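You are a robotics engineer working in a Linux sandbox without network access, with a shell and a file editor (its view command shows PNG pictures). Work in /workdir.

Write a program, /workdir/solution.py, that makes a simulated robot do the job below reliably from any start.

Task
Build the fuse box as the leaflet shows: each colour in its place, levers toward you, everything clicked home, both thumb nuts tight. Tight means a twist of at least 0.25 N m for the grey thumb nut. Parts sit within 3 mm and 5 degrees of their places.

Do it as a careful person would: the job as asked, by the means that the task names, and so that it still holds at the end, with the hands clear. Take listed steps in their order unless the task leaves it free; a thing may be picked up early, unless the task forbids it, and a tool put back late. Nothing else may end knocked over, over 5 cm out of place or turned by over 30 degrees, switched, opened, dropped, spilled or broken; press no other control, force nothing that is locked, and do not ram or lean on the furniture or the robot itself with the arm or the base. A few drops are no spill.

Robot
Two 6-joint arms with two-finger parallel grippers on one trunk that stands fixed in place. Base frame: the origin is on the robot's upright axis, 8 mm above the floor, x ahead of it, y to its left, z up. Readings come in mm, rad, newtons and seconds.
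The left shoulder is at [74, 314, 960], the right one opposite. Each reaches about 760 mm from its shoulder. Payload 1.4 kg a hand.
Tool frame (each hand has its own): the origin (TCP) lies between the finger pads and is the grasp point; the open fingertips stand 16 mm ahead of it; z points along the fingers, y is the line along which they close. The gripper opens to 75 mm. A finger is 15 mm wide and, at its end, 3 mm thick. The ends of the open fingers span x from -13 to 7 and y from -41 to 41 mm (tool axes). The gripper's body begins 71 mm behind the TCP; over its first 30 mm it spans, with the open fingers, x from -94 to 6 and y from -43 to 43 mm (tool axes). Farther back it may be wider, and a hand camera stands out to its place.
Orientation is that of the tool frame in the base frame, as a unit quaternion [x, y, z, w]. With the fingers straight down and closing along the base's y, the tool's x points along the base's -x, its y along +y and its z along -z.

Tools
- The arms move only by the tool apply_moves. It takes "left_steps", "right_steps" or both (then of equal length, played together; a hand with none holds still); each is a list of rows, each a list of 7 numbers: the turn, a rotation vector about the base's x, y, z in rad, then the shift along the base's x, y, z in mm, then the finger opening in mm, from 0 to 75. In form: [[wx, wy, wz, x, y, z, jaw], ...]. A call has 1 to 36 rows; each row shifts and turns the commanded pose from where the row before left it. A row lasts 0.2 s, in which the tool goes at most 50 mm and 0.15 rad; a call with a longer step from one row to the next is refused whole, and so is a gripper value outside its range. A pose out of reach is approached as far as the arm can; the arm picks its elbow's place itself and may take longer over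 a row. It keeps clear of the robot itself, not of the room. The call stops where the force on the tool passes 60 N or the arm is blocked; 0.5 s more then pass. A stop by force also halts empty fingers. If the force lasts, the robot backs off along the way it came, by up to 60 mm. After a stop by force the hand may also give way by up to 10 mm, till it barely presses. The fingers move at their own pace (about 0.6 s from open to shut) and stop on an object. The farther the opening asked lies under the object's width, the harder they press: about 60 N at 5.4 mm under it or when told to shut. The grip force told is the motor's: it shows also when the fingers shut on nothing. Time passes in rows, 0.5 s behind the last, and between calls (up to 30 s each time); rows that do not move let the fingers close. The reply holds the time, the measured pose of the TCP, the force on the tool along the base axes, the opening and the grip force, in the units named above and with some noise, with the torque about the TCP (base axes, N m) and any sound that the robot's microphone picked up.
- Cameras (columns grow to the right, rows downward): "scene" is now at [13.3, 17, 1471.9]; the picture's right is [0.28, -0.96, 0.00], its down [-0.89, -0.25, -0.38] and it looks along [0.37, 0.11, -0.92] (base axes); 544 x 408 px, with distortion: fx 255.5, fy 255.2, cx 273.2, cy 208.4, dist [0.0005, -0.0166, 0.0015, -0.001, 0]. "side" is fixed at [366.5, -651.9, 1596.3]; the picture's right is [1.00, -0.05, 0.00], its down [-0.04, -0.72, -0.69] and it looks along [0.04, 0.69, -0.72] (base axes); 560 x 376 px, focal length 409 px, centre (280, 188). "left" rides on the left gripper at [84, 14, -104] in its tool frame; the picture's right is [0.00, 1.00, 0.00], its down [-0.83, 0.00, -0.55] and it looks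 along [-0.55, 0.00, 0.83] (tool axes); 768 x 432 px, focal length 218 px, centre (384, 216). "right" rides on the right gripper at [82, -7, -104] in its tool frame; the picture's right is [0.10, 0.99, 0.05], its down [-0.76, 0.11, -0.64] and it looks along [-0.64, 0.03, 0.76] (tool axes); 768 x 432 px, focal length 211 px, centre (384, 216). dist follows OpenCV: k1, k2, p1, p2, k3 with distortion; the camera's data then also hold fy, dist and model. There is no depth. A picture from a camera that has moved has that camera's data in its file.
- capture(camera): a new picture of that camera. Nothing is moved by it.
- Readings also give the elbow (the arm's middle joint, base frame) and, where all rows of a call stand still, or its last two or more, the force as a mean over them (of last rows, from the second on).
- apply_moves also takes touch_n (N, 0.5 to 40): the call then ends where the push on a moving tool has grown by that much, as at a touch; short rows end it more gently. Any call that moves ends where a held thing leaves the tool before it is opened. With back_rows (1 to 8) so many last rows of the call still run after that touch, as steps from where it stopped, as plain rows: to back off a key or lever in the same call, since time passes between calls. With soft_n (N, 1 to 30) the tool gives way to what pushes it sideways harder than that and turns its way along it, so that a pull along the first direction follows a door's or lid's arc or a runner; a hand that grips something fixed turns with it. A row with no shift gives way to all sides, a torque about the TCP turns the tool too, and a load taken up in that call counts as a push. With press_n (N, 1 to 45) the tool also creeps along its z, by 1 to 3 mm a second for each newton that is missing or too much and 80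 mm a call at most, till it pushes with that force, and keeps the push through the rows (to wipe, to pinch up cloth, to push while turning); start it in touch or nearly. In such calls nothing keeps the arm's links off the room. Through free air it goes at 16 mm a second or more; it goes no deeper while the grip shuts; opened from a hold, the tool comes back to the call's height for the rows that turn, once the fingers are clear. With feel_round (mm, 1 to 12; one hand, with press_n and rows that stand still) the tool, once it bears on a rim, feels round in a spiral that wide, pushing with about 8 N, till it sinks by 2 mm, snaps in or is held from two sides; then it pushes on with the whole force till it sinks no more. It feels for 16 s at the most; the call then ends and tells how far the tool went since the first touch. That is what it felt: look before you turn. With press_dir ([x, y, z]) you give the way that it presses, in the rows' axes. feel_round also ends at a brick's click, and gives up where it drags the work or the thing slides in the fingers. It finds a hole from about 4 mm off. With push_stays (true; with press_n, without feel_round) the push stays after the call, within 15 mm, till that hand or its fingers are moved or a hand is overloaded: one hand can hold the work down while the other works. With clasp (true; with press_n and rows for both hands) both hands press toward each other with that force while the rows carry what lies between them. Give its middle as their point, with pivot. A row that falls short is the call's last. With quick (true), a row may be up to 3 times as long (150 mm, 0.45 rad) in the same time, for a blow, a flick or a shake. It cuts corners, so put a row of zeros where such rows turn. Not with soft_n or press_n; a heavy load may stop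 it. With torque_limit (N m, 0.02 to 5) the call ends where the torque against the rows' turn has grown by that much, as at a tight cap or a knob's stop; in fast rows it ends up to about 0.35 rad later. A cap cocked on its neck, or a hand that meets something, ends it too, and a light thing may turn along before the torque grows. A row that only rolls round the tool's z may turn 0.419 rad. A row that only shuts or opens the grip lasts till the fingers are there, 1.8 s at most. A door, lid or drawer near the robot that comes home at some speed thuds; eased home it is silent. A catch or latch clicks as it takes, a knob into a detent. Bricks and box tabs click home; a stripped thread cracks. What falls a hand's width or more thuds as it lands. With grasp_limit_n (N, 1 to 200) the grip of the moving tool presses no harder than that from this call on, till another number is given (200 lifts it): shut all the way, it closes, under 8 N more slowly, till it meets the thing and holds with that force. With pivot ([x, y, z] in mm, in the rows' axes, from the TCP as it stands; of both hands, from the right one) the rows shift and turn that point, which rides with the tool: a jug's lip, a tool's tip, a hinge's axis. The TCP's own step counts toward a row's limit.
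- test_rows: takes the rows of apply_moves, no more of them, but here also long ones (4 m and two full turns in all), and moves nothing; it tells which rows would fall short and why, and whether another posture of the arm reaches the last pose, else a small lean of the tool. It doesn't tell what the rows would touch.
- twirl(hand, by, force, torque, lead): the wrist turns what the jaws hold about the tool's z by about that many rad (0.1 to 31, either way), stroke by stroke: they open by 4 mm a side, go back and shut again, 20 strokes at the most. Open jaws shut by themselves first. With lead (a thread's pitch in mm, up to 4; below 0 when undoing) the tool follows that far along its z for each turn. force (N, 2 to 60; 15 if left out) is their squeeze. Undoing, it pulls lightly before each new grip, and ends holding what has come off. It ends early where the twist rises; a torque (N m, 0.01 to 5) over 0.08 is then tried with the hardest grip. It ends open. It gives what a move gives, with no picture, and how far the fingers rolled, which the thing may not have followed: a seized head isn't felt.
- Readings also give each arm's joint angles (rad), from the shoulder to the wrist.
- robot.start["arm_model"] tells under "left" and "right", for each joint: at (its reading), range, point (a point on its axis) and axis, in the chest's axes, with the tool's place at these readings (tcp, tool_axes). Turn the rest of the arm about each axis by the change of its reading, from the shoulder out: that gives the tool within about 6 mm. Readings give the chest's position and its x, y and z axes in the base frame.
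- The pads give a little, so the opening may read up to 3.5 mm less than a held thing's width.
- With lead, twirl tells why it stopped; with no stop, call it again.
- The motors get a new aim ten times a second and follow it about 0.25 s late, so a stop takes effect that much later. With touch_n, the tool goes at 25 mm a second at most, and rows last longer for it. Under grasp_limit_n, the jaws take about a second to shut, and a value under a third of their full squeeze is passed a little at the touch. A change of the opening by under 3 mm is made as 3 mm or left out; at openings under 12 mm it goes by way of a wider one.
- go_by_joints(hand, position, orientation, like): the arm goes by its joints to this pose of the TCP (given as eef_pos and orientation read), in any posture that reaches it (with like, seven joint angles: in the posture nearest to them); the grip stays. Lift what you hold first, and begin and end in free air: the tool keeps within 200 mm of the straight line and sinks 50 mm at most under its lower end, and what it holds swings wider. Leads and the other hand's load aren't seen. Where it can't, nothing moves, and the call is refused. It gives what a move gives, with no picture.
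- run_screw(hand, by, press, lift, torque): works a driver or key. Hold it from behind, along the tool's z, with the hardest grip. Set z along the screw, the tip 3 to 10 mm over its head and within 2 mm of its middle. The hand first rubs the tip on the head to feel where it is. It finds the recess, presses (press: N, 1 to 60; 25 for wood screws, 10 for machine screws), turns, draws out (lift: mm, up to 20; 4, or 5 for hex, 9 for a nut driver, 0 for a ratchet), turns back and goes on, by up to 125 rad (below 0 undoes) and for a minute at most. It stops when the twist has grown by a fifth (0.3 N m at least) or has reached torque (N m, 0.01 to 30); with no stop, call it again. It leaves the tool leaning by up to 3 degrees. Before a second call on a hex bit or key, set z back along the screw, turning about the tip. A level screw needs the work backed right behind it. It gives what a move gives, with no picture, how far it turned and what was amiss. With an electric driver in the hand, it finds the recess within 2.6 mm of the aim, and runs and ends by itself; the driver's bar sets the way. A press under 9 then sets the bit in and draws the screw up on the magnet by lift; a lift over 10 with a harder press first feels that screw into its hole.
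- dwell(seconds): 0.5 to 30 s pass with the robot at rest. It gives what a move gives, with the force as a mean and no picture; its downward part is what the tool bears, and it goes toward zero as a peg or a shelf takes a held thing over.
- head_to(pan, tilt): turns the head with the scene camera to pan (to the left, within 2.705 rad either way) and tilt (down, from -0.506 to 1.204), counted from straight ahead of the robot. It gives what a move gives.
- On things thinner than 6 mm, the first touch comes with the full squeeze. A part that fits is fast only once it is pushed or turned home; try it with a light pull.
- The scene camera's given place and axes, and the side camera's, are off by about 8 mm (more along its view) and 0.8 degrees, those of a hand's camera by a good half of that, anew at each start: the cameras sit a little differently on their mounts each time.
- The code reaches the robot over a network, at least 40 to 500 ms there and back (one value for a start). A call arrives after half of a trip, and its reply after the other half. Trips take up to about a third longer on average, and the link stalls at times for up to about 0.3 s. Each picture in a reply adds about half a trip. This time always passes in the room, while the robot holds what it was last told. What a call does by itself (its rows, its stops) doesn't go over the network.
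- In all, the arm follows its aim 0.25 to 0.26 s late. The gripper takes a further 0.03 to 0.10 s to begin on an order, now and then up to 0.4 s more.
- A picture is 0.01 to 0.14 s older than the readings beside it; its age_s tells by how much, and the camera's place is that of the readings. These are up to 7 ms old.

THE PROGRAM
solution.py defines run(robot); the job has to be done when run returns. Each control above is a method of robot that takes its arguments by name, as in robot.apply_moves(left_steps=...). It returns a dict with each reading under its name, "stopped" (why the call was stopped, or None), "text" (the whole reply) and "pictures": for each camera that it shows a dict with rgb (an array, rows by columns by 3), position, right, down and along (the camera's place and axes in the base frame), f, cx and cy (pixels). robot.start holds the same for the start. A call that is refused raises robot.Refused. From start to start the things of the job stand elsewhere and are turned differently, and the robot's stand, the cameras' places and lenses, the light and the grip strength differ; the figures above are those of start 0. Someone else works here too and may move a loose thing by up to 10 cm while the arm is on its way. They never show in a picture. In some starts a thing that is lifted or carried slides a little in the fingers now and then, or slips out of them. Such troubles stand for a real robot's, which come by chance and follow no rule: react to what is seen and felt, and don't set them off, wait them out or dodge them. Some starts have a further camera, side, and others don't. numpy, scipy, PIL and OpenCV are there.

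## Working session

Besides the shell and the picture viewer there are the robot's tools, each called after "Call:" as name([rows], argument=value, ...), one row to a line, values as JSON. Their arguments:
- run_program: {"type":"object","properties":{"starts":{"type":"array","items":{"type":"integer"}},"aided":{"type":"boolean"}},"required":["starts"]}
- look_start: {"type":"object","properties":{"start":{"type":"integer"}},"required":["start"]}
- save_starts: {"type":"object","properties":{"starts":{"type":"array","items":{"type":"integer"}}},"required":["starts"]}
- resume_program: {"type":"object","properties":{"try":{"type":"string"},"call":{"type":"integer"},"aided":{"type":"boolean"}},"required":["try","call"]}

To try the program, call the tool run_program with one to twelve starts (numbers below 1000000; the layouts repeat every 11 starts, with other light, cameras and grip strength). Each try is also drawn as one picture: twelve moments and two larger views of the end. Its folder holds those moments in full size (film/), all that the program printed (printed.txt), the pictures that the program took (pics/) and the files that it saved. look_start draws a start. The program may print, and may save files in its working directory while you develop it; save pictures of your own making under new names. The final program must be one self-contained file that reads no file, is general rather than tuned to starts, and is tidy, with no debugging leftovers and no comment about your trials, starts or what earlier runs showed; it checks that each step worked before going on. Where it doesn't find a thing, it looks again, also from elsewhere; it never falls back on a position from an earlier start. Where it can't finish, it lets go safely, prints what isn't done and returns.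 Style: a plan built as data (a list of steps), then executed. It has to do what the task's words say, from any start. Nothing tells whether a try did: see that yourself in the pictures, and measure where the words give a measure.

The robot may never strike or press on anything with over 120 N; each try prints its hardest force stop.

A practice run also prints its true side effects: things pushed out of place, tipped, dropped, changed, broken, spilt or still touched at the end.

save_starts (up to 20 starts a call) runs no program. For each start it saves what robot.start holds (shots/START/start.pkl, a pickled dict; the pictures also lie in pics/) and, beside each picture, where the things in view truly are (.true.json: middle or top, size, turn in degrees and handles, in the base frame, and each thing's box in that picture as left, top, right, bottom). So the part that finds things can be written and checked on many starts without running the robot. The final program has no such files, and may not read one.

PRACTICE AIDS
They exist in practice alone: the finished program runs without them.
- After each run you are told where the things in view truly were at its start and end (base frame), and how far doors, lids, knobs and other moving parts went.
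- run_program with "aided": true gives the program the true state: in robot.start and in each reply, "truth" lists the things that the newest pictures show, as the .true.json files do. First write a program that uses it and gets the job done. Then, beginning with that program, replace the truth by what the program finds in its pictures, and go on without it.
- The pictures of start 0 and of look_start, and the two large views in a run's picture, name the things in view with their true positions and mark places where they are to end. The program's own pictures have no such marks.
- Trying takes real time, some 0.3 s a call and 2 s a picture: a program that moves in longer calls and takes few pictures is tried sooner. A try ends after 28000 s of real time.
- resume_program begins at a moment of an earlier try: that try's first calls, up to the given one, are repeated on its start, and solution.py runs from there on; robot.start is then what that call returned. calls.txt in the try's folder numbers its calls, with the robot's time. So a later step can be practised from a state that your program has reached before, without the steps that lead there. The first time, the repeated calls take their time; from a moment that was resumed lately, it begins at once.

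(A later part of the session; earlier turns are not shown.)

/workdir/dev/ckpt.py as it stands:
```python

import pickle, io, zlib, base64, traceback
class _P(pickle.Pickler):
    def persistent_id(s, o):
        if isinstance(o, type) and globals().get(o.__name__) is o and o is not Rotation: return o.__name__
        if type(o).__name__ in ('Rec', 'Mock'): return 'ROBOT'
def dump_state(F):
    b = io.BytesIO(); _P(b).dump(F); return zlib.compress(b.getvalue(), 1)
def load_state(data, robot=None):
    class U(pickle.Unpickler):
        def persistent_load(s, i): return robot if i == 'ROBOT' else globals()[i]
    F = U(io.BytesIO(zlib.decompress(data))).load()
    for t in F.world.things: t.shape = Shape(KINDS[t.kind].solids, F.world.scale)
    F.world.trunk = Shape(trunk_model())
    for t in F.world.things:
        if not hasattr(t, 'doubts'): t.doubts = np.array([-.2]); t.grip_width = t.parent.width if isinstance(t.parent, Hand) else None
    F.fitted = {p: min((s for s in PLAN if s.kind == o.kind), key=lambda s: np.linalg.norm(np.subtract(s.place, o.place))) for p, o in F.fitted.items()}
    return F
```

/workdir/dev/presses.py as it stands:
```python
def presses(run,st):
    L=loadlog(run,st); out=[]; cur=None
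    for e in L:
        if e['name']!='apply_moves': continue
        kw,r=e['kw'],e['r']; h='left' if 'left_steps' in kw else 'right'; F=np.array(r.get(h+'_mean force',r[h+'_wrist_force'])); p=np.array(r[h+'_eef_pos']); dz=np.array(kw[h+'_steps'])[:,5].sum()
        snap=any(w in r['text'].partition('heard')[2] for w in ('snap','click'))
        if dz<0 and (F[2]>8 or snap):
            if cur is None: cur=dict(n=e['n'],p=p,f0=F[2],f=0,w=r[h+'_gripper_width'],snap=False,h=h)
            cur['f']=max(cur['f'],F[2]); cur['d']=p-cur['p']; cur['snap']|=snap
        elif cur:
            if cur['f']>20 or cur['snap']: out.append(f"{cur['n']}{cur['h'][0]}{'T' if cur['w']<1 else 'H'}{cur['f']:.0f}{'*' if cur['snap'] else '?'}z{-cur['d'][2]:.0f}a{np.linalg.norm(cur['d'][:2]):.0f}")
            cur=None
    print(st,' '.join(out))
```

```bash
cd /workdir && cat src/g_world.py src/e_arm.py src/k_job.py
```

```text
# --------------------------------------------------------------------------------------------
# What is where: one Kalman filter over the arms' errors and the poses of all things
# --------------------------------------------------------------------------------------------

STATES = 1 + 6 * 32     # the kit's scale, then blocks of six numbers


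def spread(mm, degrees, level=1.0):
    """Six standard deviations.  A small `level` is for a thing that stays flat on what bears it."""
    return np.array([mm, mm, mm * level, degrees * DEG * level, degrees * DEG * level, degrees * DEG])


class Frame:
    """An uncertain pose, kept relative to whatever carries it."""

    def __init__(self, slot, parent=None, rel=None):
        self.slot, self.parent, self.rel = slot, parent, rel

    @property
    def pose(self):
        return self.parent.pose @ self.rel if self.parent else self.rel

    def motion(self):
        """How each state moves this frame."""
        J = self.parent.motion() if self.parent else np.zeros((6, STATES))
        J[:, self.slot] += screws(self.pose)
        return J

    def correct(self, change):
        if self.rel is not None:
            self.rel = self.rel @ twist(change[self.slot])


class Thing(Frame):
    """A frame with a shape.  `shown` edge points were looked for last, and the share `support` found."""

    def __init__(self, slot, kind, shape):
        super().__init__(slot)
        self.kind, self.shape, self.shown, self.support = kind, shape, 0, 0.0
        self.last_place = self.grasp = self.hold = self.grip_width = None
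        self.doubts = np.zeros(1)       # the log odds of each look-alike of its pose

    @property
    def centre(self):
        return apply(self.pose, self.shape.middle)

    @property
    def seen(self):
        return self.shown >= 12 and self.support >= 0.16


class Arm:
    """An arm whose joints truly stand off their readings, by an offset and by sagging."""

    def __init__(self, slot, side):
        self.slot, self.side = slot, side
        self.errors = np.r_[np.zeros(6), 0, 0.08, 0, 0.32, 0.15, 0] * DEG
        self.q = self.pose = self.screws = None

    def bends(self, q):
        return self.errors[:6] + self.errors[6:] * torques(self.side, q)

    def read(self, q):
        self.q = q
        self.pose, points, axes = linkage(self.side, q + self.bends(q))
        self.screws = np.c_[np.cross(points, axes), axes].T

    def motion(self):
        J = np.zeros((6, STATES))
        J[:, self.slot] = np.c_[self.screws, self.screws * torques(self.side, self.q)]
        return J

    def correct(self, change):
        self.errors = self.errors + change[self.slot]
        self.read(self.q)


class Hand(Frame):
    """The true tool frame of an arm, with its camera and its fingers."""

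    def __init__(self, world, side, start):
        super().__init__(world.claim(), Arm(world.claim(12), side), np.eye(4))
        self.side, self.arm, self.width = side, self.parent, None
        self.mount = inv(reading_pose(start, side)) @ View(start['pictures'][side]).told
        self.camera = Frame(world.claim(), self, self.mount)
        self.fingers = Thing(world.claim(), 'fingers', None)
        self.fingers.parent, self.fingers.rel = self, np.eye(4)
        self.gain, self.palette = np.ones(3, np.float32), np.array(list(PAINTS.values()), np.float32)
        self.read(start)
        self.looked_from, self.aim, self.jaw = self.arm.q, self.reached, 75.0

    def read(self, reading):
        self.reached = reading_pose(reading, self.side)
        self.arm.read(joints(self.side, self.reached)[0])
        self.open_to(reading[self.side + '_gripper_width'])
        self.force = np.array(reading.get(self.side + '_mean force', reading[self.side + '_wrist_force']))
        self.torque = np.array(reading[self.side + '_ft_torque'])

    def open_to(self, width):
        if self.width is None or abs(width - self.width) > 0.05:
            self.width = width
            self.fingers.shape, self.palm = Shape(fingers_model(width, range(3))), Shape(palm_model(width))

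    def reach(self, T):
        """The joint readings that put the tool truly at these poses, and the margin of reach."""
        if T.ndim > 2:
            return joints(self.side, T, self.arm.bends(STRETCHED))
        T = T @ inv(self.rel)
        return joints(self.side, T, self.arm.bends(joints(self.side, T, self.arm.bends(self.arm.q))[0]))

    def items(self):
        return [(self.fingers.shape, self.pose), (self.palm, self.pose)]


def reading_pose(reading, side):
    return pose(Rotation.from_quat(reading[side + '_orientation']).as_matrix(), reading[side + '_eef_pos'])


class World:
    def __init__(self, start):
        self.scale, self.cov, self.claimed = 1.0, np.zeros((STATES, STATES)), 1
        self.hands = {side: Hand(self, side, start) for side in SIDES}
        self.chance = np.random.default_rng(0)
        self.table, self.trunk = Shape(table_model()), Shape(trunk_model())
        self.leaflet, self.leaflet_rel = Shape(leaflet_model(230, 'unknown')), shift(-45, 238, TABLE_Z)
        self.things = [Thing(self.claim(), name, Shape(kind.solids))
                       for name, kind in KINDS.items() for _ in range(kind.count)]
        self.board, self.base, *self.parts = self.things

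    def claim(self, count=6):
        self.claimed += count
        return slice(self.claimed - count, self.claimed)

    def doubt(self):
        """Keeps the estimates of the arms, the board and the base, but trusts them no more than at first."""
        deviations = np.zeros(STATES)
        deviations[0] = 0.03
        for hand in self.hands.values():
            deviations[hand.arm.slot] = np.array([2, 1, 1, 2.5, 2, 2.5, 0, 0.04, 0.08, 0.1, 0.3, 0]) * DEG
            deviations[hand.camera.slot] = spread(3.5, 0.5)
        deviations[self.board.slot] = spread(20, 3) * [1, 1, 0.6, 0, 0, 1]
        deviations[self.base.slot] = spread(1.5, 1, 0.05)
        self.cov = np.diag(deviations ** 2)

    def known(self):
        return [thing for thing in self.things if thing.rel is not None]

    def kit_shapes(self):
        return [self.base.shape, self.board.shape, self.table]

    def scenery(self):
        return [(self.trunk, np.eye(4)), (self.table, self.board.pose), (self.leaflet, self.board.pose @ self.leaflet_rel)]

    def held_by(self, hand):
        return next((part for part in self.known() if part.parent is hand), None)

    def items(self, without=()):
        """What stands and lies about, as shapes with poses."""
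        resting = [thing for thing in self.known() if thing not in without and not isinstance(thing.parent, Hand)]
        return [(thing.shape, thing.pose) for thing in resting] + self.scenery()

    def moving_items(self):
        held = [part for part in self.known() if isinstance(part.parent, Hand)]
        return [(part.shape, part.pose) for part in held] + [item for hand in self.hands.values() for item in hand.items()]

    def relief(self, without=(), extra=()):
        return Relief([*self.items(without), *extra], self.board.pose @ turn('z', rotvec(self.base.rel)[2] / DEG))

    def ground(self, points):
        """The height of the board or table under points, and whether they are over the open table."""
        x, y, _ = apply(inv(self.board.pose), points).T / self.scale
        on_board = (abs(x) < BOARD_X) & (y > BOARD_Y[0]) & (y < BOARD_Y[1])
        level = self.board.pose[2, 3] + np.where(on_board, BOARD_Z * self.scale, TABLE_Z)
        return level, (x > -620) & (x < 560) & (points[..., 0] > 200) & (y < np.where(abs(x + 45) < 245, 255, 330))

    def put(self, thing, T, parent, deviations, about=None):
        """Gives a thing a new pose and carrier."""
        thing.parent, thing.rel = parent, inv(parent.pose) @ T if parent else T
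        self.cov[thing.slot] = self.cov[:, thing.slot] = 0
        self.loosen(thing, deviations, about)

    def lose(self, thing):
        thing.last_place = thing.centre
        thing.parent = thing.rel = None
        self.cov[thing.slot] = self.cov[:, thing.slot] = 0

    def loosen(self, frame, deviations, about=None):
        """Allows for a motion along and about the axes of `about` (by default upright, at its centre)."""
        A = screws(inv(frame.pose) @ (shift(frame.centre) if about is None else about)) * deviations
        self.cov[frame.slot, frame.slot] += A @ A.T

    def fade(self, frame, usual, keep, play, about=None):
        """Keeps only a share of what is known of how a frame stands off its usual pose, within its play."""
        frame.rel = nudge(usual, keep * gap(usual, frame.rel))
        self.cov[frame.slot] *= keep
        self.cov[:, frame.slot] *= keep
        self.loosen(frame, play * np.sqrt(1 - keep ** 2), about)

    def relative_motion(self, frame, other):
        return screws(inv(frame.pose)) @ (frame.motion() - other.motion())

    def correct(self, change):
        for hand in self.hands.values():
            for frame in (hand.arm, hand, hand.camera):
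                frame.correct(change)
        for thing in self.things:
            thing.correct(change)
        if change[0]:
            self.scale *= 1 + change[0]
            for thing in self.things:
                thing.shape = Shape(KINDS[thing.kind].solids, self.scale)

    def fix_scale(self):
        self.cov -= np.outer(self.cov[0], self.cov[0]) / self.cov[0, 0]
        self.cov[0] = self.cov[:, 0] = 0

    def enter(self, hand, view):
        """Puts the hand where it took the view.  What is unexplained of its pose fades as it moves."""
        hand.arm.read(joints(hand.side, view.told @ inv(hand.mount))[0])
        for each in self.hands.values():
            keep = 0.95 * np.exp(-np.linalg.norm(each.arm.q - each.looked_from) / 0.6)
            self.fade(each, np.eye(4), keep, spread(0.6, 0.2), each.pose @ shift(WRIST))
            each.looked_from = each.arm.q
        view.pose = hand.camera.pose

    def assume(self, hand, thing, T):
        """Shifts the estimates so that the hand's camera has the thing about where T appears now."""
        J = self.relative_motion(thing, hand.camera)
        S = J @ self.cov @ J.T + np.diag(spread(3, 3, 5) ** 2)
        self.correct(self.cov @ J.T @ np.linalg.solve(S, gap(np.eye(4), inv(thing.pose) @ T)))

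    def catch_up(self, hand, view, thing):
        """Follows a thing that has slid, on what bears it or between the fingers.  Tells whether it has."""
        others = [item for item in self.items() + self.moving_items() if item[0] is not thing.shape]
        if isinstance(thing.parent, Hand):
            slide = min(10, 0.25 * thing.shape.radius)
            about, steps = thing.parent.pose @ shift(PAD_MIDDLE), np.array([slide, 0, slide, 0, 25 * DEG, 0])
        else:
            about, steps = shift(thing.centre), np.array([16, 16, 0, 0, 0, 14 / thing.shape.radius])

        def edges(T, reach):
            item = thing.shape, T
            return Edges(Drawing(view, [item] + others, view.window([item], 8)), 0, reach)

        def fitted(T, rounds):
            for size, reach in rounds:
                found = edges(T, reach)
                if len(found.points) < 20:
                    return T, 0.0, 0
                T = T @ twist(found.likeliest(T, (screws(inv(T) @ about) * steps * size)[:, steps > 0]))
            A, found = screws(inv(T) @ about) * spread(1.2, 1.2), edges(T, 3)
            return T, adjust([[found]], [T], np.zeros(6), A @ A.T)[2][0], len(found.points)

        near, stayed, before = fitted(thing.pose, [(0.12, 4)])
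        far, slid, after = fitted(thing.pose, [(1, 28), (0.3, 10)])
        if slid < max(1.15 * stayed + 0.02, 0.22) or slid * after < 1.1 * stayed * before or max(apart(near, far)) < 1.5:
            return False
        thing.rel = inv(thing.parent.pose) @ far
        self.loosen(thing, steps * 0.15, about)
        return True

    def observe(self, hand, view):
        """Fits everything that the view shows to its edges, and corrects the estimates by that."""
        moved, things = np.zeros(STATES), [hand.fingers] + self.known()
        others = [(hand.palm, hand.pose)] + self.scenery()
        others += [item for other in self.hands.values() if other is not hand for item in other.items()]
        for limit in (12, 10, 8, 6, 4, 3):
            view.pose, others[0] = hand.camera.pose, (hand.palm, hand.pose)
            drawing = Drawing(view, [(thing.shape, thing.pose) for thing in things] + others)
            sights = {thing: self._sight(hand, thing, drawing, i, limit) for i, thing in enumerate(things)}
            used = [thing for thing in things if thing.shown >= 12]
            while used:
                J = np.vstack([sights[thing][0] for thing in used])
                S = J @ self.cov @ J.T + np.diag(np.tile(spread(0.2, 0.15) ** 2, len(used)))
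                x, information, support = adjust([[sights[t][1]] for t in used], [t.pose for t in used], -J @ moved, S)
                for thing, share in zip(used, support):
                    thing.support = share
                if all(thing.seen for thing in used) or abs(x).max() > 8:
                    break
                used = [thing for thing in used if thing.seen]
            if not used:
                self.correct(-moved)
                break
            change = self.cov @ J.T @ np.linalg.solve(S, x + J @ moved) - moved
            self.correct(change)
            moved += change
            if abs(x.reshape(-1, 6) * [1, 1, 1, 50, 50, 50]).max() < 1.2:
                break
        if used:
            gain = J.T @ information @ np.linalg.solve(np.eye(len(S)) + S @ information, J)
            self.cov -= self.cov @ (gain + gain.T) / 2 @ self.cov
        view.pose, view.own = hand.camera.pose, self.moving_items()

    def _sight(self, hand, thing, drawing, index, limit):
        """How the states move a thing in the picture, and its edges, sought as far off as it may be."""
        J = self.relative_motion(thing, hand.camera)
        eye = apply(inv(thing.pose), drawing.view.pose[:3, 3])
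        if thing is not hand.fingers:
            J[:3, 0] = eye
        variance = np.diag(J @ self.cov @ J.T)
        doubt = np.sqrt(variance[:3].max() + variance[3:].max() * min(thing.shape.radius, 150) ** 2)
        edges = Edges(drawing, index, int(np.clip(2 + 2.5 * doubt * drawing.view.f / np.linalg.norm(eye), 3, limit)))
        thing.shown, thing.support = len(edges.points), 0.0
        return J, edges

# --------------------------------------------------------------------------------------------
# The arms' geometry
# --------------------------------------------------------------------------------------------

SIDES = ('left', 'right')
ROOT = {'left': np.array([60, 300, 959.9]), 'right': np.array([60, -300, 959.9])}
UPPER, FORE, BEND, LINK = 264.0, np.hypot(60, 245), np.arctan2(60, 245), 74.0
WRIST = np.array([-44.0, 0.0, -166.3])      # the wrist's centre in the tool frame
LOWEST = np.array([-2.58, -1.535, 0.035, -1.535, 0.035, -2.059])
HIGHEST = np.array([2.58, 2.059, 3.054, 1.535, 3.106, 2.059])
GIVE = np.array([0.17, 0.16, 0.15, 2.5, 4.5, 4.5]) * DEG      # how far each motor yields to 1 N m
RESERVE = 10.0      # of the reach stays unused, because a straight arm strays from its readings
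STRETCHED = np.array([0, 1.0, 1.2, 0.6, 1.57, 0])     # a usual posture at work


def dot(a, b):
    return (a * b).sum(-1)


def joints(side, T, bends=0):
    """The joint angles for tool poses, and how far (about mm) these lie within the arm's reach."""
    x, z = T[..., :3, 0], T[..., :3, 2]
    wrist = T[..., :3, 3] + T[..., :3, :3] @ WRIST - ROOT[side]
    out = unit(wrist * [1, 1, 0])
    lean = np.arctan2(dot(z, out), z[..., 2]) % (2 * np.pi)
    r, h = dot(wrist, out) - 20 - LINK * np.sin(lean), wrist[..., 2] - LINK * np.cos(lean)
    elbow = np.arccos(np.clip((r * r + h * h - UPPER ** 2 - FORE ** 2) / (2 * UPPER * FORE), -1, 1))
    shoulder = np.arctan2(r, h) - np.arctan2(FORE * np.sin(elbow), UPPER + FORE * np.cos(elbow))
    hinge = np.cos(lean)[..., None] * out - np.sin(lean)[..., None] * UP
    q = np.stack([np.arctan2(out[..., 1], out[..., 0]), shoulder, elbow + BEND, lean - shoulder - elbow - BEND,
                  np.arccos(np.clip(dot(z, np.cross(UP, out)), -1, 1)),
                  np.arctan2(dot(np.cross(hinge, x), z), dot(hinge, x))], -1) - bends
    return q, np.minimum(UPPER + FORE - RESERVE - np.hypot(r, h), 150 * np.minimum(q - LOWEST, HIGHEST - q).min(-1))


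def linkage(side, q):
    """For joint angles: the tool's pose, and a point on each joint's axis and that axis."""
    q = np.moveaxis(np.asarray(q, float), -1, 0)[..., None]
    out = np.concatenate([np.cos(q[0]), np.sin(q[0]), 0 * q[0]], -1)
    across = np.cross(UP, out)

    def toward(angle):
        return np.sin(angle) * out + np.cos(angle) * UP

    lean = q[1] + q[2] + q[3]
    shoulder = ROOT[side] + 20 * out
    elbow = shoulder + UPPER * toward(q[1])
    fore = elbow + FORE * toward(q[1] + q[2] - BEND)
    wrist = fore + LINK * toward(lean)
    hinge = toward(lean + np.pi / 2)
    z = np.sin(q[4]) * toward(lean) + np.cos(q[4]) * across
    x = np.cos(q[5]) * hinge + np.sin(q[5]) * np.cross(z, hinge)
    T = np.zeros(out.shape[:-1] + (4, 4))
    T[..., :3, :3], T[..., 3, 3] = np.stack([x, np.cross(z, x), z], -1), 1
    T[..., :3, 3] = wrist - T[..., :3, :3] @ WRIST
    points = np.stack([ROOT[side] + 0 * out, shoulder, elbow, fore, wrist, wrist], -2)
    return T, points, np.stack([UP + 0 * out, across, across, across, hinge, z], -2)


def torques(side, q):
    """About the torque of the arm's own weight on each joint, in N m."""
    T, points, axes = linkage(side, q)
    masses = [(1.2, 1, points[1:3].mean(0)), (0.9, 2, points[2:4].mean(0)), (0.5, 3, points[3:5].mean(0)),
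              (0.75, 5, apply(T, [-40, 0, -105]))]
    return sum(dot(axes, np.cross(centre - points, -UP)) * kg * 0.00981 * (np.arange(6) <= last)
               for kg, last, centre in masses)


def leverage(side, q, point):
    """The torque on each joint (N m) for 1 N along each axis, at a point of the tool."""
    T, points, axes = linkage(side, q)
    return np.cross(axes, apply(T, point) - points) / 1000


def braced(side, aim, force, point):
    """The aim with which the arm stays where it is under a force at a point of the tool."""
    q = joints(side, shift(-0.3 * force * UP) @ aim)[0]
    return linkage(side, np.clip(q - GIVE * (leverage(side, q, point) @ force), LOWEST + 0.01, HIGHEST - 0.01))[0]


# --------------------------------------------------------------------------------------------
# The job
# --------------------------------------------------------------------------------------------

@dataclass(frozen=True)
class Step:
    kind: str
    place: tuple            # in the box
    entry: float            # the height over its place at which the part is lined up
    aside: float = 0.0      # how far to the right it stays until then, to pass its neighbour
    release: float = 0.0    # the height at which it is let go, if the fingers cannot follow it down
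    push: tuple = None      # the point on it where fingertips can push it home
    snaps: bool = False     # whether it clicks when it is home
    proud: float = 1.6      # how high it may stand before that push without being caught on a rim
    on: str = None          # the fitted part that bears it, if that has some play
    hinders: str = None     # parts that it might shut in, and that are moved out of its lee first
    thread: float = 0.0     # the height from which it is screwed down


def device_step(kind, slot, entry=8):
    return Step(kind, (slot * PITCH, 0, 6.2), entry, aside=4, push=(0, 3, 64), snaps=True, proud=4.5)


PLAN = [
    Step('grommet', (-43.5, 80.25, 5), 20, release=8, push=(0, 0, 16.2)),
    Step('grommet', (43.5, 80.25, 5), 20, release=8, push=(0, 0, 16.2)),
    Step('earth bar', (0, EARTH_Y, 15.8), 12, push=(0, 0, 15), snaps=True, proud=3.5),
    device_step('switch', -4.5),
    *[device_step(colour, slot) for slot, colour in enumerate(ROW[:-1], -3)],
    device_step(ROW[-1], 5, entry=22),
    Step('brown busbar', (0, -39.1, 48.8), 9, push=(0, 0, 11)),
    Step('blue busbar', (0, 39.1, 48.8), 9, push=(0, 0, 11)),
    Step('cover', (0, 0, 22.3), 19, push=(0, -30, 42.9), hinders='nut'),
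    Step('strip', (0, STRIP_Y, 65.2), 5, push=(0, 0, 9.8), snaps=True, proud=4.5, on='cover'),
    Step('nut', (-STUD_X, STUD_Y, 65.2), 16, release=7, thread=7),
    Step('nut', (STUD_X, STUD_Y, 65.2), 16, release=7, thread=7),
]


def run(robot):
    fitter, steps = Fitter(robot), list(PLAN)
    try:
        fitter.survey()
        while steps and fitter.bring(steps[0]):
            steps.pop(0)
        fitter.withdraw()
    except Setback as trouble:
        print(trouble)
    print('Not fitted: ' + ', '.join(step.kind for step in steps) if steps else 'The fuse box is built.')
```

```bash
cd /workdir && cat dev/lib.py | head -120; ls runs | tail -8
```

```text
import sys,time,os; sys.path.insert(0,'/workdir/dev')
from base import *
for f in sorted(glob.glob('/workdir/src/*.py'),key=lambda f:f.replace('_',' ')): exec(compile(open(f).read(),f,'exec'))
toolpose=reading_pose
def rundir(run,start=None): return glob.glob(f'/workdir/runs/{run:03d}_start'+('*' if start is None else str(start)))[0]
def overlay(v,E,s=2,win=None,Ms=None):
    o=cv2.resize(v.rgb.astype(np.uint8),None,fx=s,fy=s,interpolation=cv2.INTER_CUBIC)
    for j,e in enumerate(E):
        off=e.places-(e.pixels*e.normal).sum(1)[:,None]; g=(e.trust*np.exp(-.5*off**2)).max(1) if len(off) else []
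        for p,q in zip(e.pixels,g): cv2.circle(o,(int((p[0]*s-.5)*16),int((p[1]*s-.5)*16)),16 if s>=2 else 8,(0,255,0) if q>.25 else (255,0,0),-1,cv2.LINE_AA,4)
    if win: o=o[int(win[1]*s):int(win[3]*s),int(win[0]*s):int(win[2]*s)]
    return o
def loadlog(run,start=None):
    L=[]
    for f in sorted(glob.glob(rundir(run,start)+'/log[0-9]*.pkl')): L+=pickle.load(open(f,'rb'))
    return L
def decode(p): return dict(p,rgb=cv2.imdecode(p['rgb'],1)[:,:,::-1].copy())
def logviews(run,st,flipped=False):
    out=[]; last=None
    for e in loadlog(run,st):
        if 'left_eef_pos' in e['r']: last=e['r']
        if e['name']=='capture':
            for c,p in e['r']['pictures'].items():
                p=decode(p); v=View(flip(p) if flipped and c in SIDES else p); v.cam=c; v.last=last; v.e=e; v.pic=p
                if c in SIDES: v.tool=toolpose(last,c); v.w=last[c+'_gripper_width']
                out.append(v)
    return out
def load9(st):
    """views of run 9 in the board's frame"""
    C=pickle.load(open(f'/workdir/dev/c9_{st}.pkl','rb')); V=logviews(9,st)[1:]; K=inv(C['board'])
    for v,P,T in zip(V,C['poses'],C['tools']):
        v.pose=K@P; v.own=[(Shape(fingers_model(v.w,range(3))),K@T),(Shape(palm_model(v.w)),K@T)]
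    sh={k:Shape(KINDS[k].solids,C['scale']) for k in KINDS}
    return V,sh,[(sh['board'],np.eye(4)),(sh['base'],K@C['base']),(Shape(table_model()),np.eye(4))],C
exec(open('/workdir/dev/ckpt.py').read())
def fmt(T): return f"{T[:3,3].round(1).tolist()} {np.degrees(rotvec(T)).round(1).tolist()}"
def ck(run,st,n): return load_state(open(glob.glob(rundir(run,st)+f'/ck{n:04d}_*')[0],'rb').read())
def extra_text(r):
    return ' | '.join(l for l in r['text'].split('\n') if l and l!='taken' and not l.startswith(('left','right','clock','chest','head pan','stops so far')))
def calls(L,a,b,name=None):
    for e in L:
        if not a<=e['n']<=b: continue
        r=e['r']; kw=e['kw']
        if e['name']=='capture':
            s=''
            if name: s=' '.join(f"{t['centre']} y{t['yaw']:.0f} t{t['tilt']} {t['foot_top_z']}" for t in r.get('truth',[]) if name in t['name']).replace('.0','')
            if 'things' in e:
                B=inv(e['things'][1][1]); s+=''.join(f" | {k} {fmt(B@T)} {n} {u:.2f}" for k,T,n,u,h in e['things'] if h)+f" base {e['things'][1][3]:.2f}"
            print(e['n'],'cap',kw['camera'][0],s); continue
        h=kw.get('hand') or ('left' if 'left_steps' in kw else 'right'); rows=np.array(kw.get(h+'_steps',[[0]*7]),float)
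        print(e['n'],h[0],len(rows),rows[:,3:6].sum(0).round(1).tolist(),{k:v for k,v in kw.items() if 'steps' not in k and k!='press_dir'} or '','->',np.array(r[h+'_eef_pos']).tolist(),'F',np.round(r.get(h+'_mean force',r[h+'_wrist_force'])).astype(int).tolist(),'w',r[h+'_gripper_width'],extra_text(r)[:170])
def eview(e):
    c=e['kw']['camera']; v=View(decode(e['r']['pictures'][c]))
    if 'cam' in e: v.pose=e['cam']; v.develop(e['gain'],np.array([e['palette'][i] if n in GROUND else c for i,(n,c) in enumerate(PAINTS.items())],np.float32))
    return v
@cache
def kshape(k,s): return Shape(KINDS[k].solids,s)
def eitems(e):
    B=e['things'][0][1]
    return [(kshape(k,e['scale']),T) for k,T,*_ in e['things']]+[(Shape(fingers_model(w,range(3))+palm_model(w)),T) for T,w in e['hands'].values()]+[(Shape(table_model()),B),(Shape(leaflet_model(208,'white')),B@e['leaflet'])]
def show(L,ns,name='a',win=(234,20,534,220),s=2,mode='side',cols=None):
    ims=[]; D={e['n']:e for e in L}
    for n in ns:
        e=D[n]; v=eview(e); x0,y0,x1,y1=win or (0,0,*v.size)
        up=lambda a:np.ascontiguousarray(cv2.resize(np.clip(a,0,255).astype(np.uint8),None,fx=s,fy=s,interpolation=cv2.INTER_CUBIC)[::-1,::-1])
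        im=up(v.rgb[y0:y1,x0:x1]); more=[]
        if 'things' in e and mode!='raw':
            d=Drawing(v,eitems(e),(np.array([x0,y0]),np.array([x1,y1])),fine=max(int(s),1))
            if mode=='side': more=[up(d.rgb)]
            else:
                f=d.face[::-1,::-1]; m=(f!=np.roll(f,1,0))|(f!=np.roll(f,1,1)); m&=(np.add.outer(np.arange(len(m)),np.arange(m.shape[1]))%3==0); im[m]=(255,0,255)
        cv2.putText(im,str(n),(3,14),0,.5,(255,0,0),1); ims+=[im]+more
    sheet(ims,cols or 2,name)
def moves(L,name,tol=1.6):
    last=[]
    for e in L:
        if e['name']!='capture': continue
        for t in e['r'].get('truth',[]):
            if name in t['name'] and not any(np.abs(np.array(t['centre'])-c).max()<tol for c in last):
                last.append(t['centre']); print(e['n'],t['centre'],t['yaw'],t['tilt'],t['foot_top_z'])
def sounds(L): print([(e['n'],extra_text(e['r'])[:60]) for e in L if extra_text(e['r'])])
def tcalls(L,a,b,name,ref=None):
    """compact calls; truth of the nearest `name` to the held part, in the frame of the truth `ref`=(name, kit xyz of its centre)"""
    out=[]; R=None
    for e in L:
        r=e['r']; kw=e['kw']
        if ref and 'things' in e:
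            for t in r.get('truth',[]):
                if ref[0] in t['name']: B=e['things'][1][1]; R=pose(B[:3,:3],np.array(t['centre'])-B[:3,:3]@(np.array(ref[1])*e['scale']))
        if not a<=e['n']<=b: continue
        if e['name']=='capture':
            s=f"\n{e['n']} cap{kw['camera'][0]}"
            if 'things' in e:
                B=inv(e['things'][1][1]); H=[(k,T,n,u) for k,T,n,u,h in e['things'] if h]
                for k,T,n,u in H:
                    c=apply(T,kshape(k,e['scale']).middle); s+=f" est{apply(B,c).round(1).tolist()}{np.degrees(rotvec(B@T)).round(1).tolist()} {n}/{u:.2f}"
                    tt=[t for t in r.get('truth',[]) if name in t['name']]
                    if tt:
                        t=min(tt,key=lambda t:np.linalg.norm(t['centre']-c)); s+=f" true{(apply(inv(R),t['centre']) if R is not None else np.array(t['centre'])).round(1).tolist()} y{t['yaw']:.0f} t{t['tilt']}"
                s+=f" b{e['things'][1][3]:.2f}"
            out.append(s.replace(', ',',')); continue
        h=kw.get('hand') or ('left' if 'left_steps' in kw else 'right'); rows=np.array(kw.get(h+'_steps',[[0]*7]),float)
        out.append(f" | {rows[:,3:6].sum(0).round().astype(int).tolist()}F{np.round(r.get(h+'_mean force',r[h+'_wrist_force'])).astype(int).tolist()}".replace(', ',',')+(f" w{r[h+'_gripper_width']}" if abs(rows[:,:6]).max()<1e-9 else '')+extra_text(r)[:70])
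    print(''.join(out))
def crops(items,name='a',size=300,cols=4,mode='side',margin=10):
    """items: (entry, kind[, index]) -> real|model crops around that thing"""
    ims=[]
    for e,kind in items:
        v=eview(e); C=[T for k,T,*_ in e['things'] if k==kind]; T=min(C,key=lambda T:np.linalg.norm(T[:3,3]-apply(v.pose,[0,-30,150])))
        lo,hi=v.window([(kshape(kind,e['scale']),T)],margin); c=(lo+hi)//2; r=min(max(hi-lo)//2,214); c=np.clip(c,r,v.size-r); lo,hi=c-r,c+r
        up=lambda a:np.ascontiguousarray(cv2.resize(np.clip(a,0,255).astype(np.uint8),(size,size),interpolation=cv2.INTER_CUBIC)[::-1,::-1])
        im=up(v.rgb[lo[1]:hi[1],lo[0]:hi[0]]); cv2.putText(im,str(e['n']),(3,14),0,.5,(255,0,0),1); ims.append(im)
        if mode=='side': ims.append(up(Drawing(v,eitems(e),(lo,hi),fine=3).rgb))
    sheet(ims,cols,name)
def near(L,kind,d=200):
    return [(e['n'],round(np.linalg.norm(T[:3,3]-e['cam'][:3,3])),round(float(u),2),(h or '-')[0]) for e in L if 'things' in e for k,T,n,u,h in e['things'] if k==kind and n>20 and np.linalg.norm(T[:3,3]-e['cam'][:3,3])<d]
exec(open('/workdir/dev/tune.py').read())
exec(open('/workdir/dev/det.py').read())
def cap(L,n): return min((e for e in L if 'things' in e),key=lambda e:abs(e['n']-n+.1))
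def resid(L,start):
021_start31
022_start31
023_start31
024_start31
025_start33
025_start37
025_start41
025_start43
```

```bash
cd /workdir && sed -n 120,200p dev/lib.py; ./q "
L=loadlog(25,33)
calls(L,1270,1300)
show(L,[1292,1293],win=None,s=1,mode='side',cols=2) if False else None
print([e['n'] for e in L if e['name']=='capture' and 1270<e['n']<1300])
"
```

```text
def resid(L,start):
    """reading minus integrated command, per call"""
    out=[]; aim={}
    for e in L:
        r,kw=e['r'],e['kw']
        if not aim: aim={h:reading_pose(start or r,h) for h in SIDES}
        if e['name']!='apply_moves': continue
        h='left' if 'left_steps' in kw else 'right'
        for row in kw[h+'_steps']: aim[h]=nudge(aim[h],np.roll(row[:6],3))
        T=reading_pose(r,h); out.append((e['n'],h,gap(aim[h],T),np.array(r.get(h+'_mean force',r[h+'_wrist_force'])),extra_text(r)))
        if r['stopped']: aim[h]=T
    return out
def at(L,ns,point=None,r=60,size=240,cols=5,name='a',model=False,items=None):
    """crops round a base-frame point (or the tool) in several captures; r in mm"""
    ims=[]
    for LL,n,p in items or [(L,n,point) for n in ns]:
        e=cap(LL,n); v=eview(e); p=apply(e['hands'][e['kw']['camera']][0],[0,0,15]) if p is None else np.array(p,float)
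        c=v.project(p).astype(int); k=int(min(r*v.f/max(apply(inv(v.pose),p)[2],30),200)); c=np.clip(c,k,v.size-k); lo,hi=c-k,c+k
        up=lambda a:np.ascontiguousarray(cv2.resize(np.clip(a,0,255).astype(np.uint8),(size,size),interpolation=cv2.INTER_CUBIC)[::-1,::-1])
        im=up(v.rgb[lo[1]:hi[1],lo[0]:hi[0]]); cv2.putText(im,str(e['n']),(3,14),0,.5,(255,0,0),1); ims.append(im)
        if model: ims.append(up(Drawing(v,eitems(e),(lo,hi),fine=3).rgb))
    sheet(ims,cols,name)
def caps(L,a,b): return [e['n'] for e in L if 'things' in e and a<=e['n']<=b]
exec(open('/workdir/dev/presses.py').read())
1270 l 2 [0.3, 0.5, 0.3]  -> [499.3, 297.7, 847.8] F [-4, -1, -1] w 25.1 hardest press of base, trunk or arm so far: 55 N
1271 l 2 [-1.2, 0.1, -0.5]  -> [496.6, 298.6, 846.1] F [4, 0, 0] w 25.1 hardest press of base, trunk or arm so far: 55 N
1272 l 2 [0.6, -0.5, 0.6]  -> [497.2, 298.1, 846.4] F [-1, 0, -1] w 25.1 hardest press of base, trunk or arm so far: 55 N
1273 l 5 [0.0, 0.0, -4.0]  -> [496.7, 298.1, 844.8] F [1, 1, 1] w 25.1 hardest press of base, trunk or arm so far: 55 N
1274 l 5 [0.0, 0.0, -4.0]  -> [496.9, 297.5, 841.2] F [-2, -1, 1] w 25.1 hardest press of base, trunk or arm so far: 55 N
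1275 l 4 [0.0, 0.0, -3.2]  -> [497.4, 297.3, 837.6] F [0, 0, 1] w 25.1 hardest press of base, trunk or arm so far: 55 N
1276 cap r  | nut [-108.6, 55.8, 72.6] [0.1, 0.1, 179.8] 27 0.48 base 0.49
1277 cap l  | nut [-108.8, 56.3, 72.5] [-0.4, 0.1, 179.8] 68 0.25 base 0.00
1278 r 32 [-192.5, -734.2, 112.3]  -> [227.3, -504.4, 974.5] F [1, -1, -1] w 15.0 hardest press of base, trunk or arm so far: 55 N
1279 l 2 [0.0, 0.0, 0.0]  -> [497.1, 297.8, 836.7] F [1, 0, 1] w 34.1 hardest press of base, trunk or arm so far: 55 N
1280 l 3 [-0.1, -0.0, 10.0]  -> [497.6, 296.9, 843.9] F [0, 0, -1] w 34.1 hardest press of base, trunk or arm so far: 55 N
1281 l 3 [-0.1, -0.0, 13.1]  -> [497.5, 297.2, 857.0] F [1, 0, -1] w 34.1 hardest press of base, trunk or arm so far: 55 N
1282 cap l  base 0.00
1283 l 14 [-263.7, 210.6, 116.3]  -> [236.1, 509.5, 974.8] F [1, 2, 1] w 34.1 hardest press of base, trunk or arm so far: 55 N
1284 r 2 [0.0, 0.0, 0.0]  -> [227.3, -504.2, 974.9] F [1, -2, 0] w 0.0 hardest press of base, trunk or arm so far: 55 N
1285 r 24 [200.7, 557.7, -143.5]  -> [426.4, 55.0, 832.6] F [-5, -4, 0] w 0.0 hardest press of base, trunk or arm so far: 55 N
1286 cap r  base 0.53
1287 r 2 [2.1, -2.7, -6.6]  -> [428.8, 52.3, 826.1] F [-1, 0, 1] w 0.0 hardest press of base, trunk or arm so far: 55 N
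1288 r 3 [0.0, 0.0, -7.0]  -> [428.3, 53.1, 821.4] F [2, 3, 5] w 0.0 hardest press of base, trunk or arm so far: 55 N
1289 r 5 [0.0, 0.0, -4.0]  -> [428.3, 53.0, 820.4] F [2, 1, 9] w 0.0 hardest press of base, trunk or arm so far: 55 N
1290 r 4 [0.9, -4.3, -6.1]  -> [428.0, 53.4, 819.3] F [-1, -2, 13] w 0.0 hardest press of base, trunk or arm so far: 55 N
1291 r 4 [-1.1, -5.4, -6.4]  -> [428.4, 52.5, 818.1] F [-1, -1, 20] w 0.0 hardest press of base, trunk or arm so far: 55 N
1292 l 14 [262.7, -211.8, -116.6]  -> [496.0, 293.2, 859.4] F [-2, -1, 0] w 34.1 hardest press of base, trunk or arm so far: 55 N
1293 cap l  base 0.00
1294 cap l  base 0.00
1295 r 4 [0.2, 9.7, 12.5]  -> [429.2, 53.5, 820.3] F [-7, -5, 6] w 0.0 hardest press of base, trunk or arm so far: 55 N
1296 r 24 [-204.1, -555.9, 159.6]  -> [226.7, -505.1, 972.4] F [0, -1, 0] w 0.0 hardest press of base, trunk or arm so far: 55 N
1297 l 17 [63.2, 160.0, -78.0]  -> [506.2, 302.6, 856.2] F [4, 3, 8] w 35.9 hardest press of base, trunk or arm so far: 55 N | stopped in row 15 (left hand): the arm was blocked (hand on something outside); the commanded pose is now the measured 
1298 l 16 [56.4, 154.1, -72.7]  -> [566.9, 440.2, 783.7] F [-2, -1, 0] w 36.1 hardest press of base, trunk or arm so far: 55 N
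1299 l 3 [0.0, 0.0, 0.0]  -> [567.0, 440.2, 783.8] F [-1, -1, 1] w 36.1 hardest press of base, trunk or arm so far: 55 N
1300 l 21 [-7.2, 16.0, -5.8]  -> [555.8, 457.7, 777.4] F [-1, 1, 1] w 36.1 hardest press of base, trunk or arm so far: 55 N
[1276, 1277, 1282, 1286, 1293, 1294]
```

```bash
cd /workdir && ./q "
L=loadlog(25,33)
print([(e['n'],e['kw']['camera'][0],e['things'][1][2],round(e['things'][1][3],2),[(round(u,2),n) for k,T,n,u,h in e['things'] if k=='cover']) for e in L if 'things' in e and 1180<e['n']<1330])
show(L,[1293],win=None,s=1,mode='side',cols=2)
"
```

```text
[(1191, 'r', 91, np.float64(0.45), [(np.float64(0.49), 432)]), (1192, 'l', 82, np.float64(0.36), [(np.float64(0.52), 556)]), (1204, 'l', 88, np.float64(0.23), [(np.float64(0.49), 595)]), (1206, 'r', 97, np.float64(0.49), [(np.float64(0.43), 472)]), (1207, 'l', 86, np.float64(0.37), [(np.float64(0.56), 582)]), (1210, 'r', 99, np.float64(0.46), [(np.float64(0.41), 469)]), (1211, 'l', 81, np.float64(0.35), [(np.float64(0.49), 489)]), (1217, 'r', 101, np.float64(0.44), [(np.float64(0.48), 446)]), (1218, 'l', 88, np.float64(0.31), [(np.float64(0.55), 579)]), (1234, 'l', 72, np.float64(0.33), [(np.float64(0.49), 701)]), (1237, 'l', 292, np.float64(0.54), [(np.float64(0.51), 799)]), (1245, 'l', 241, np.float64(0.46), [(np.float64(0.53), 781)]), (1247, 'l', 186, np.float64(0.6), [(np.float64(0.54), 156)]), (1249, 'l', 183, np.float64(0.47), [(np.float64(0.49), 141)]), (1251, 'l', 178, np.float64(0.62), [(np.float64(0.43), 77)]), (1255, 'l', 178, np.float64(0.56), [(np.float64(0.5), 105)]), (1258, 'l', 12, np.float64(0.1), [(np.float64(0.45), 515)]), (1262, 'r', 225, np.float64(0.48), [(np.float64(0.45), 567)]), (1263, 'l', 6, 0.0, [(np.float64(0.4), 536)]), (1267, 'r', 224, np.float64(0.52), [(np.float64(0.47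), 569)]), (1268, 'l', 5, 0.0, [(np.float64(0.43), 543)]), (1276, 'r', 212, np.float64(0.49), [(np.float64(0.45), 568)]), (1277, 'l', 6, 0.0, [(np.float64(0.47), 563)]), (1282, 'l', 6, 0.0, [(np.float64(0.44), 518)]), (1286, 'r', 173, np.float64(0.53), [(np.float64(0.55), 699)]), (1293, 'l', 0, 0.0, [(np.float64(0.52), 540)]), (1294, 'l', 0, 0.0, [(np.float64(0.49), 541)]), (1301, 'l', 67, np.float64(0.63), [(np.float64(0.51), 58)]), (1303, 'l', 69, np.float64(0.53), [(0.0, 11)]), (1305, 'l', 69, np.float64(0.67), [(np.float64(0.54), 58)]), (1308, 'l', 66, np.float64(0.64), [(np.float64(0.51), 51)]), (1310, 'l', 60, np.float64(0.63), [(np.float64(0.34), 18)]), (1315, 'l', 62, np.float64(0.65), [(np.float64(0.38), 41)]), (1317, 'l', 213, np.float64(0.57), [(np.float64(0.38), 743)]), (1321, 'r', 13, np.float64(0.07), [(np.float64(0.39), 613)]), (1322, 'l', 154, np.float64(0.57), [(np.float64(0.33), 701)]), (1323, 'r', 15, np.float64(0.07), [(np.float64(0.39), 598)]), (1324, 'l', 152, np.float64(0.52), [(np.float64(0.33), 697)]), (1327, 'l', 154, np.float64(0.51), [(np.float64(0.38), 749)])]
```

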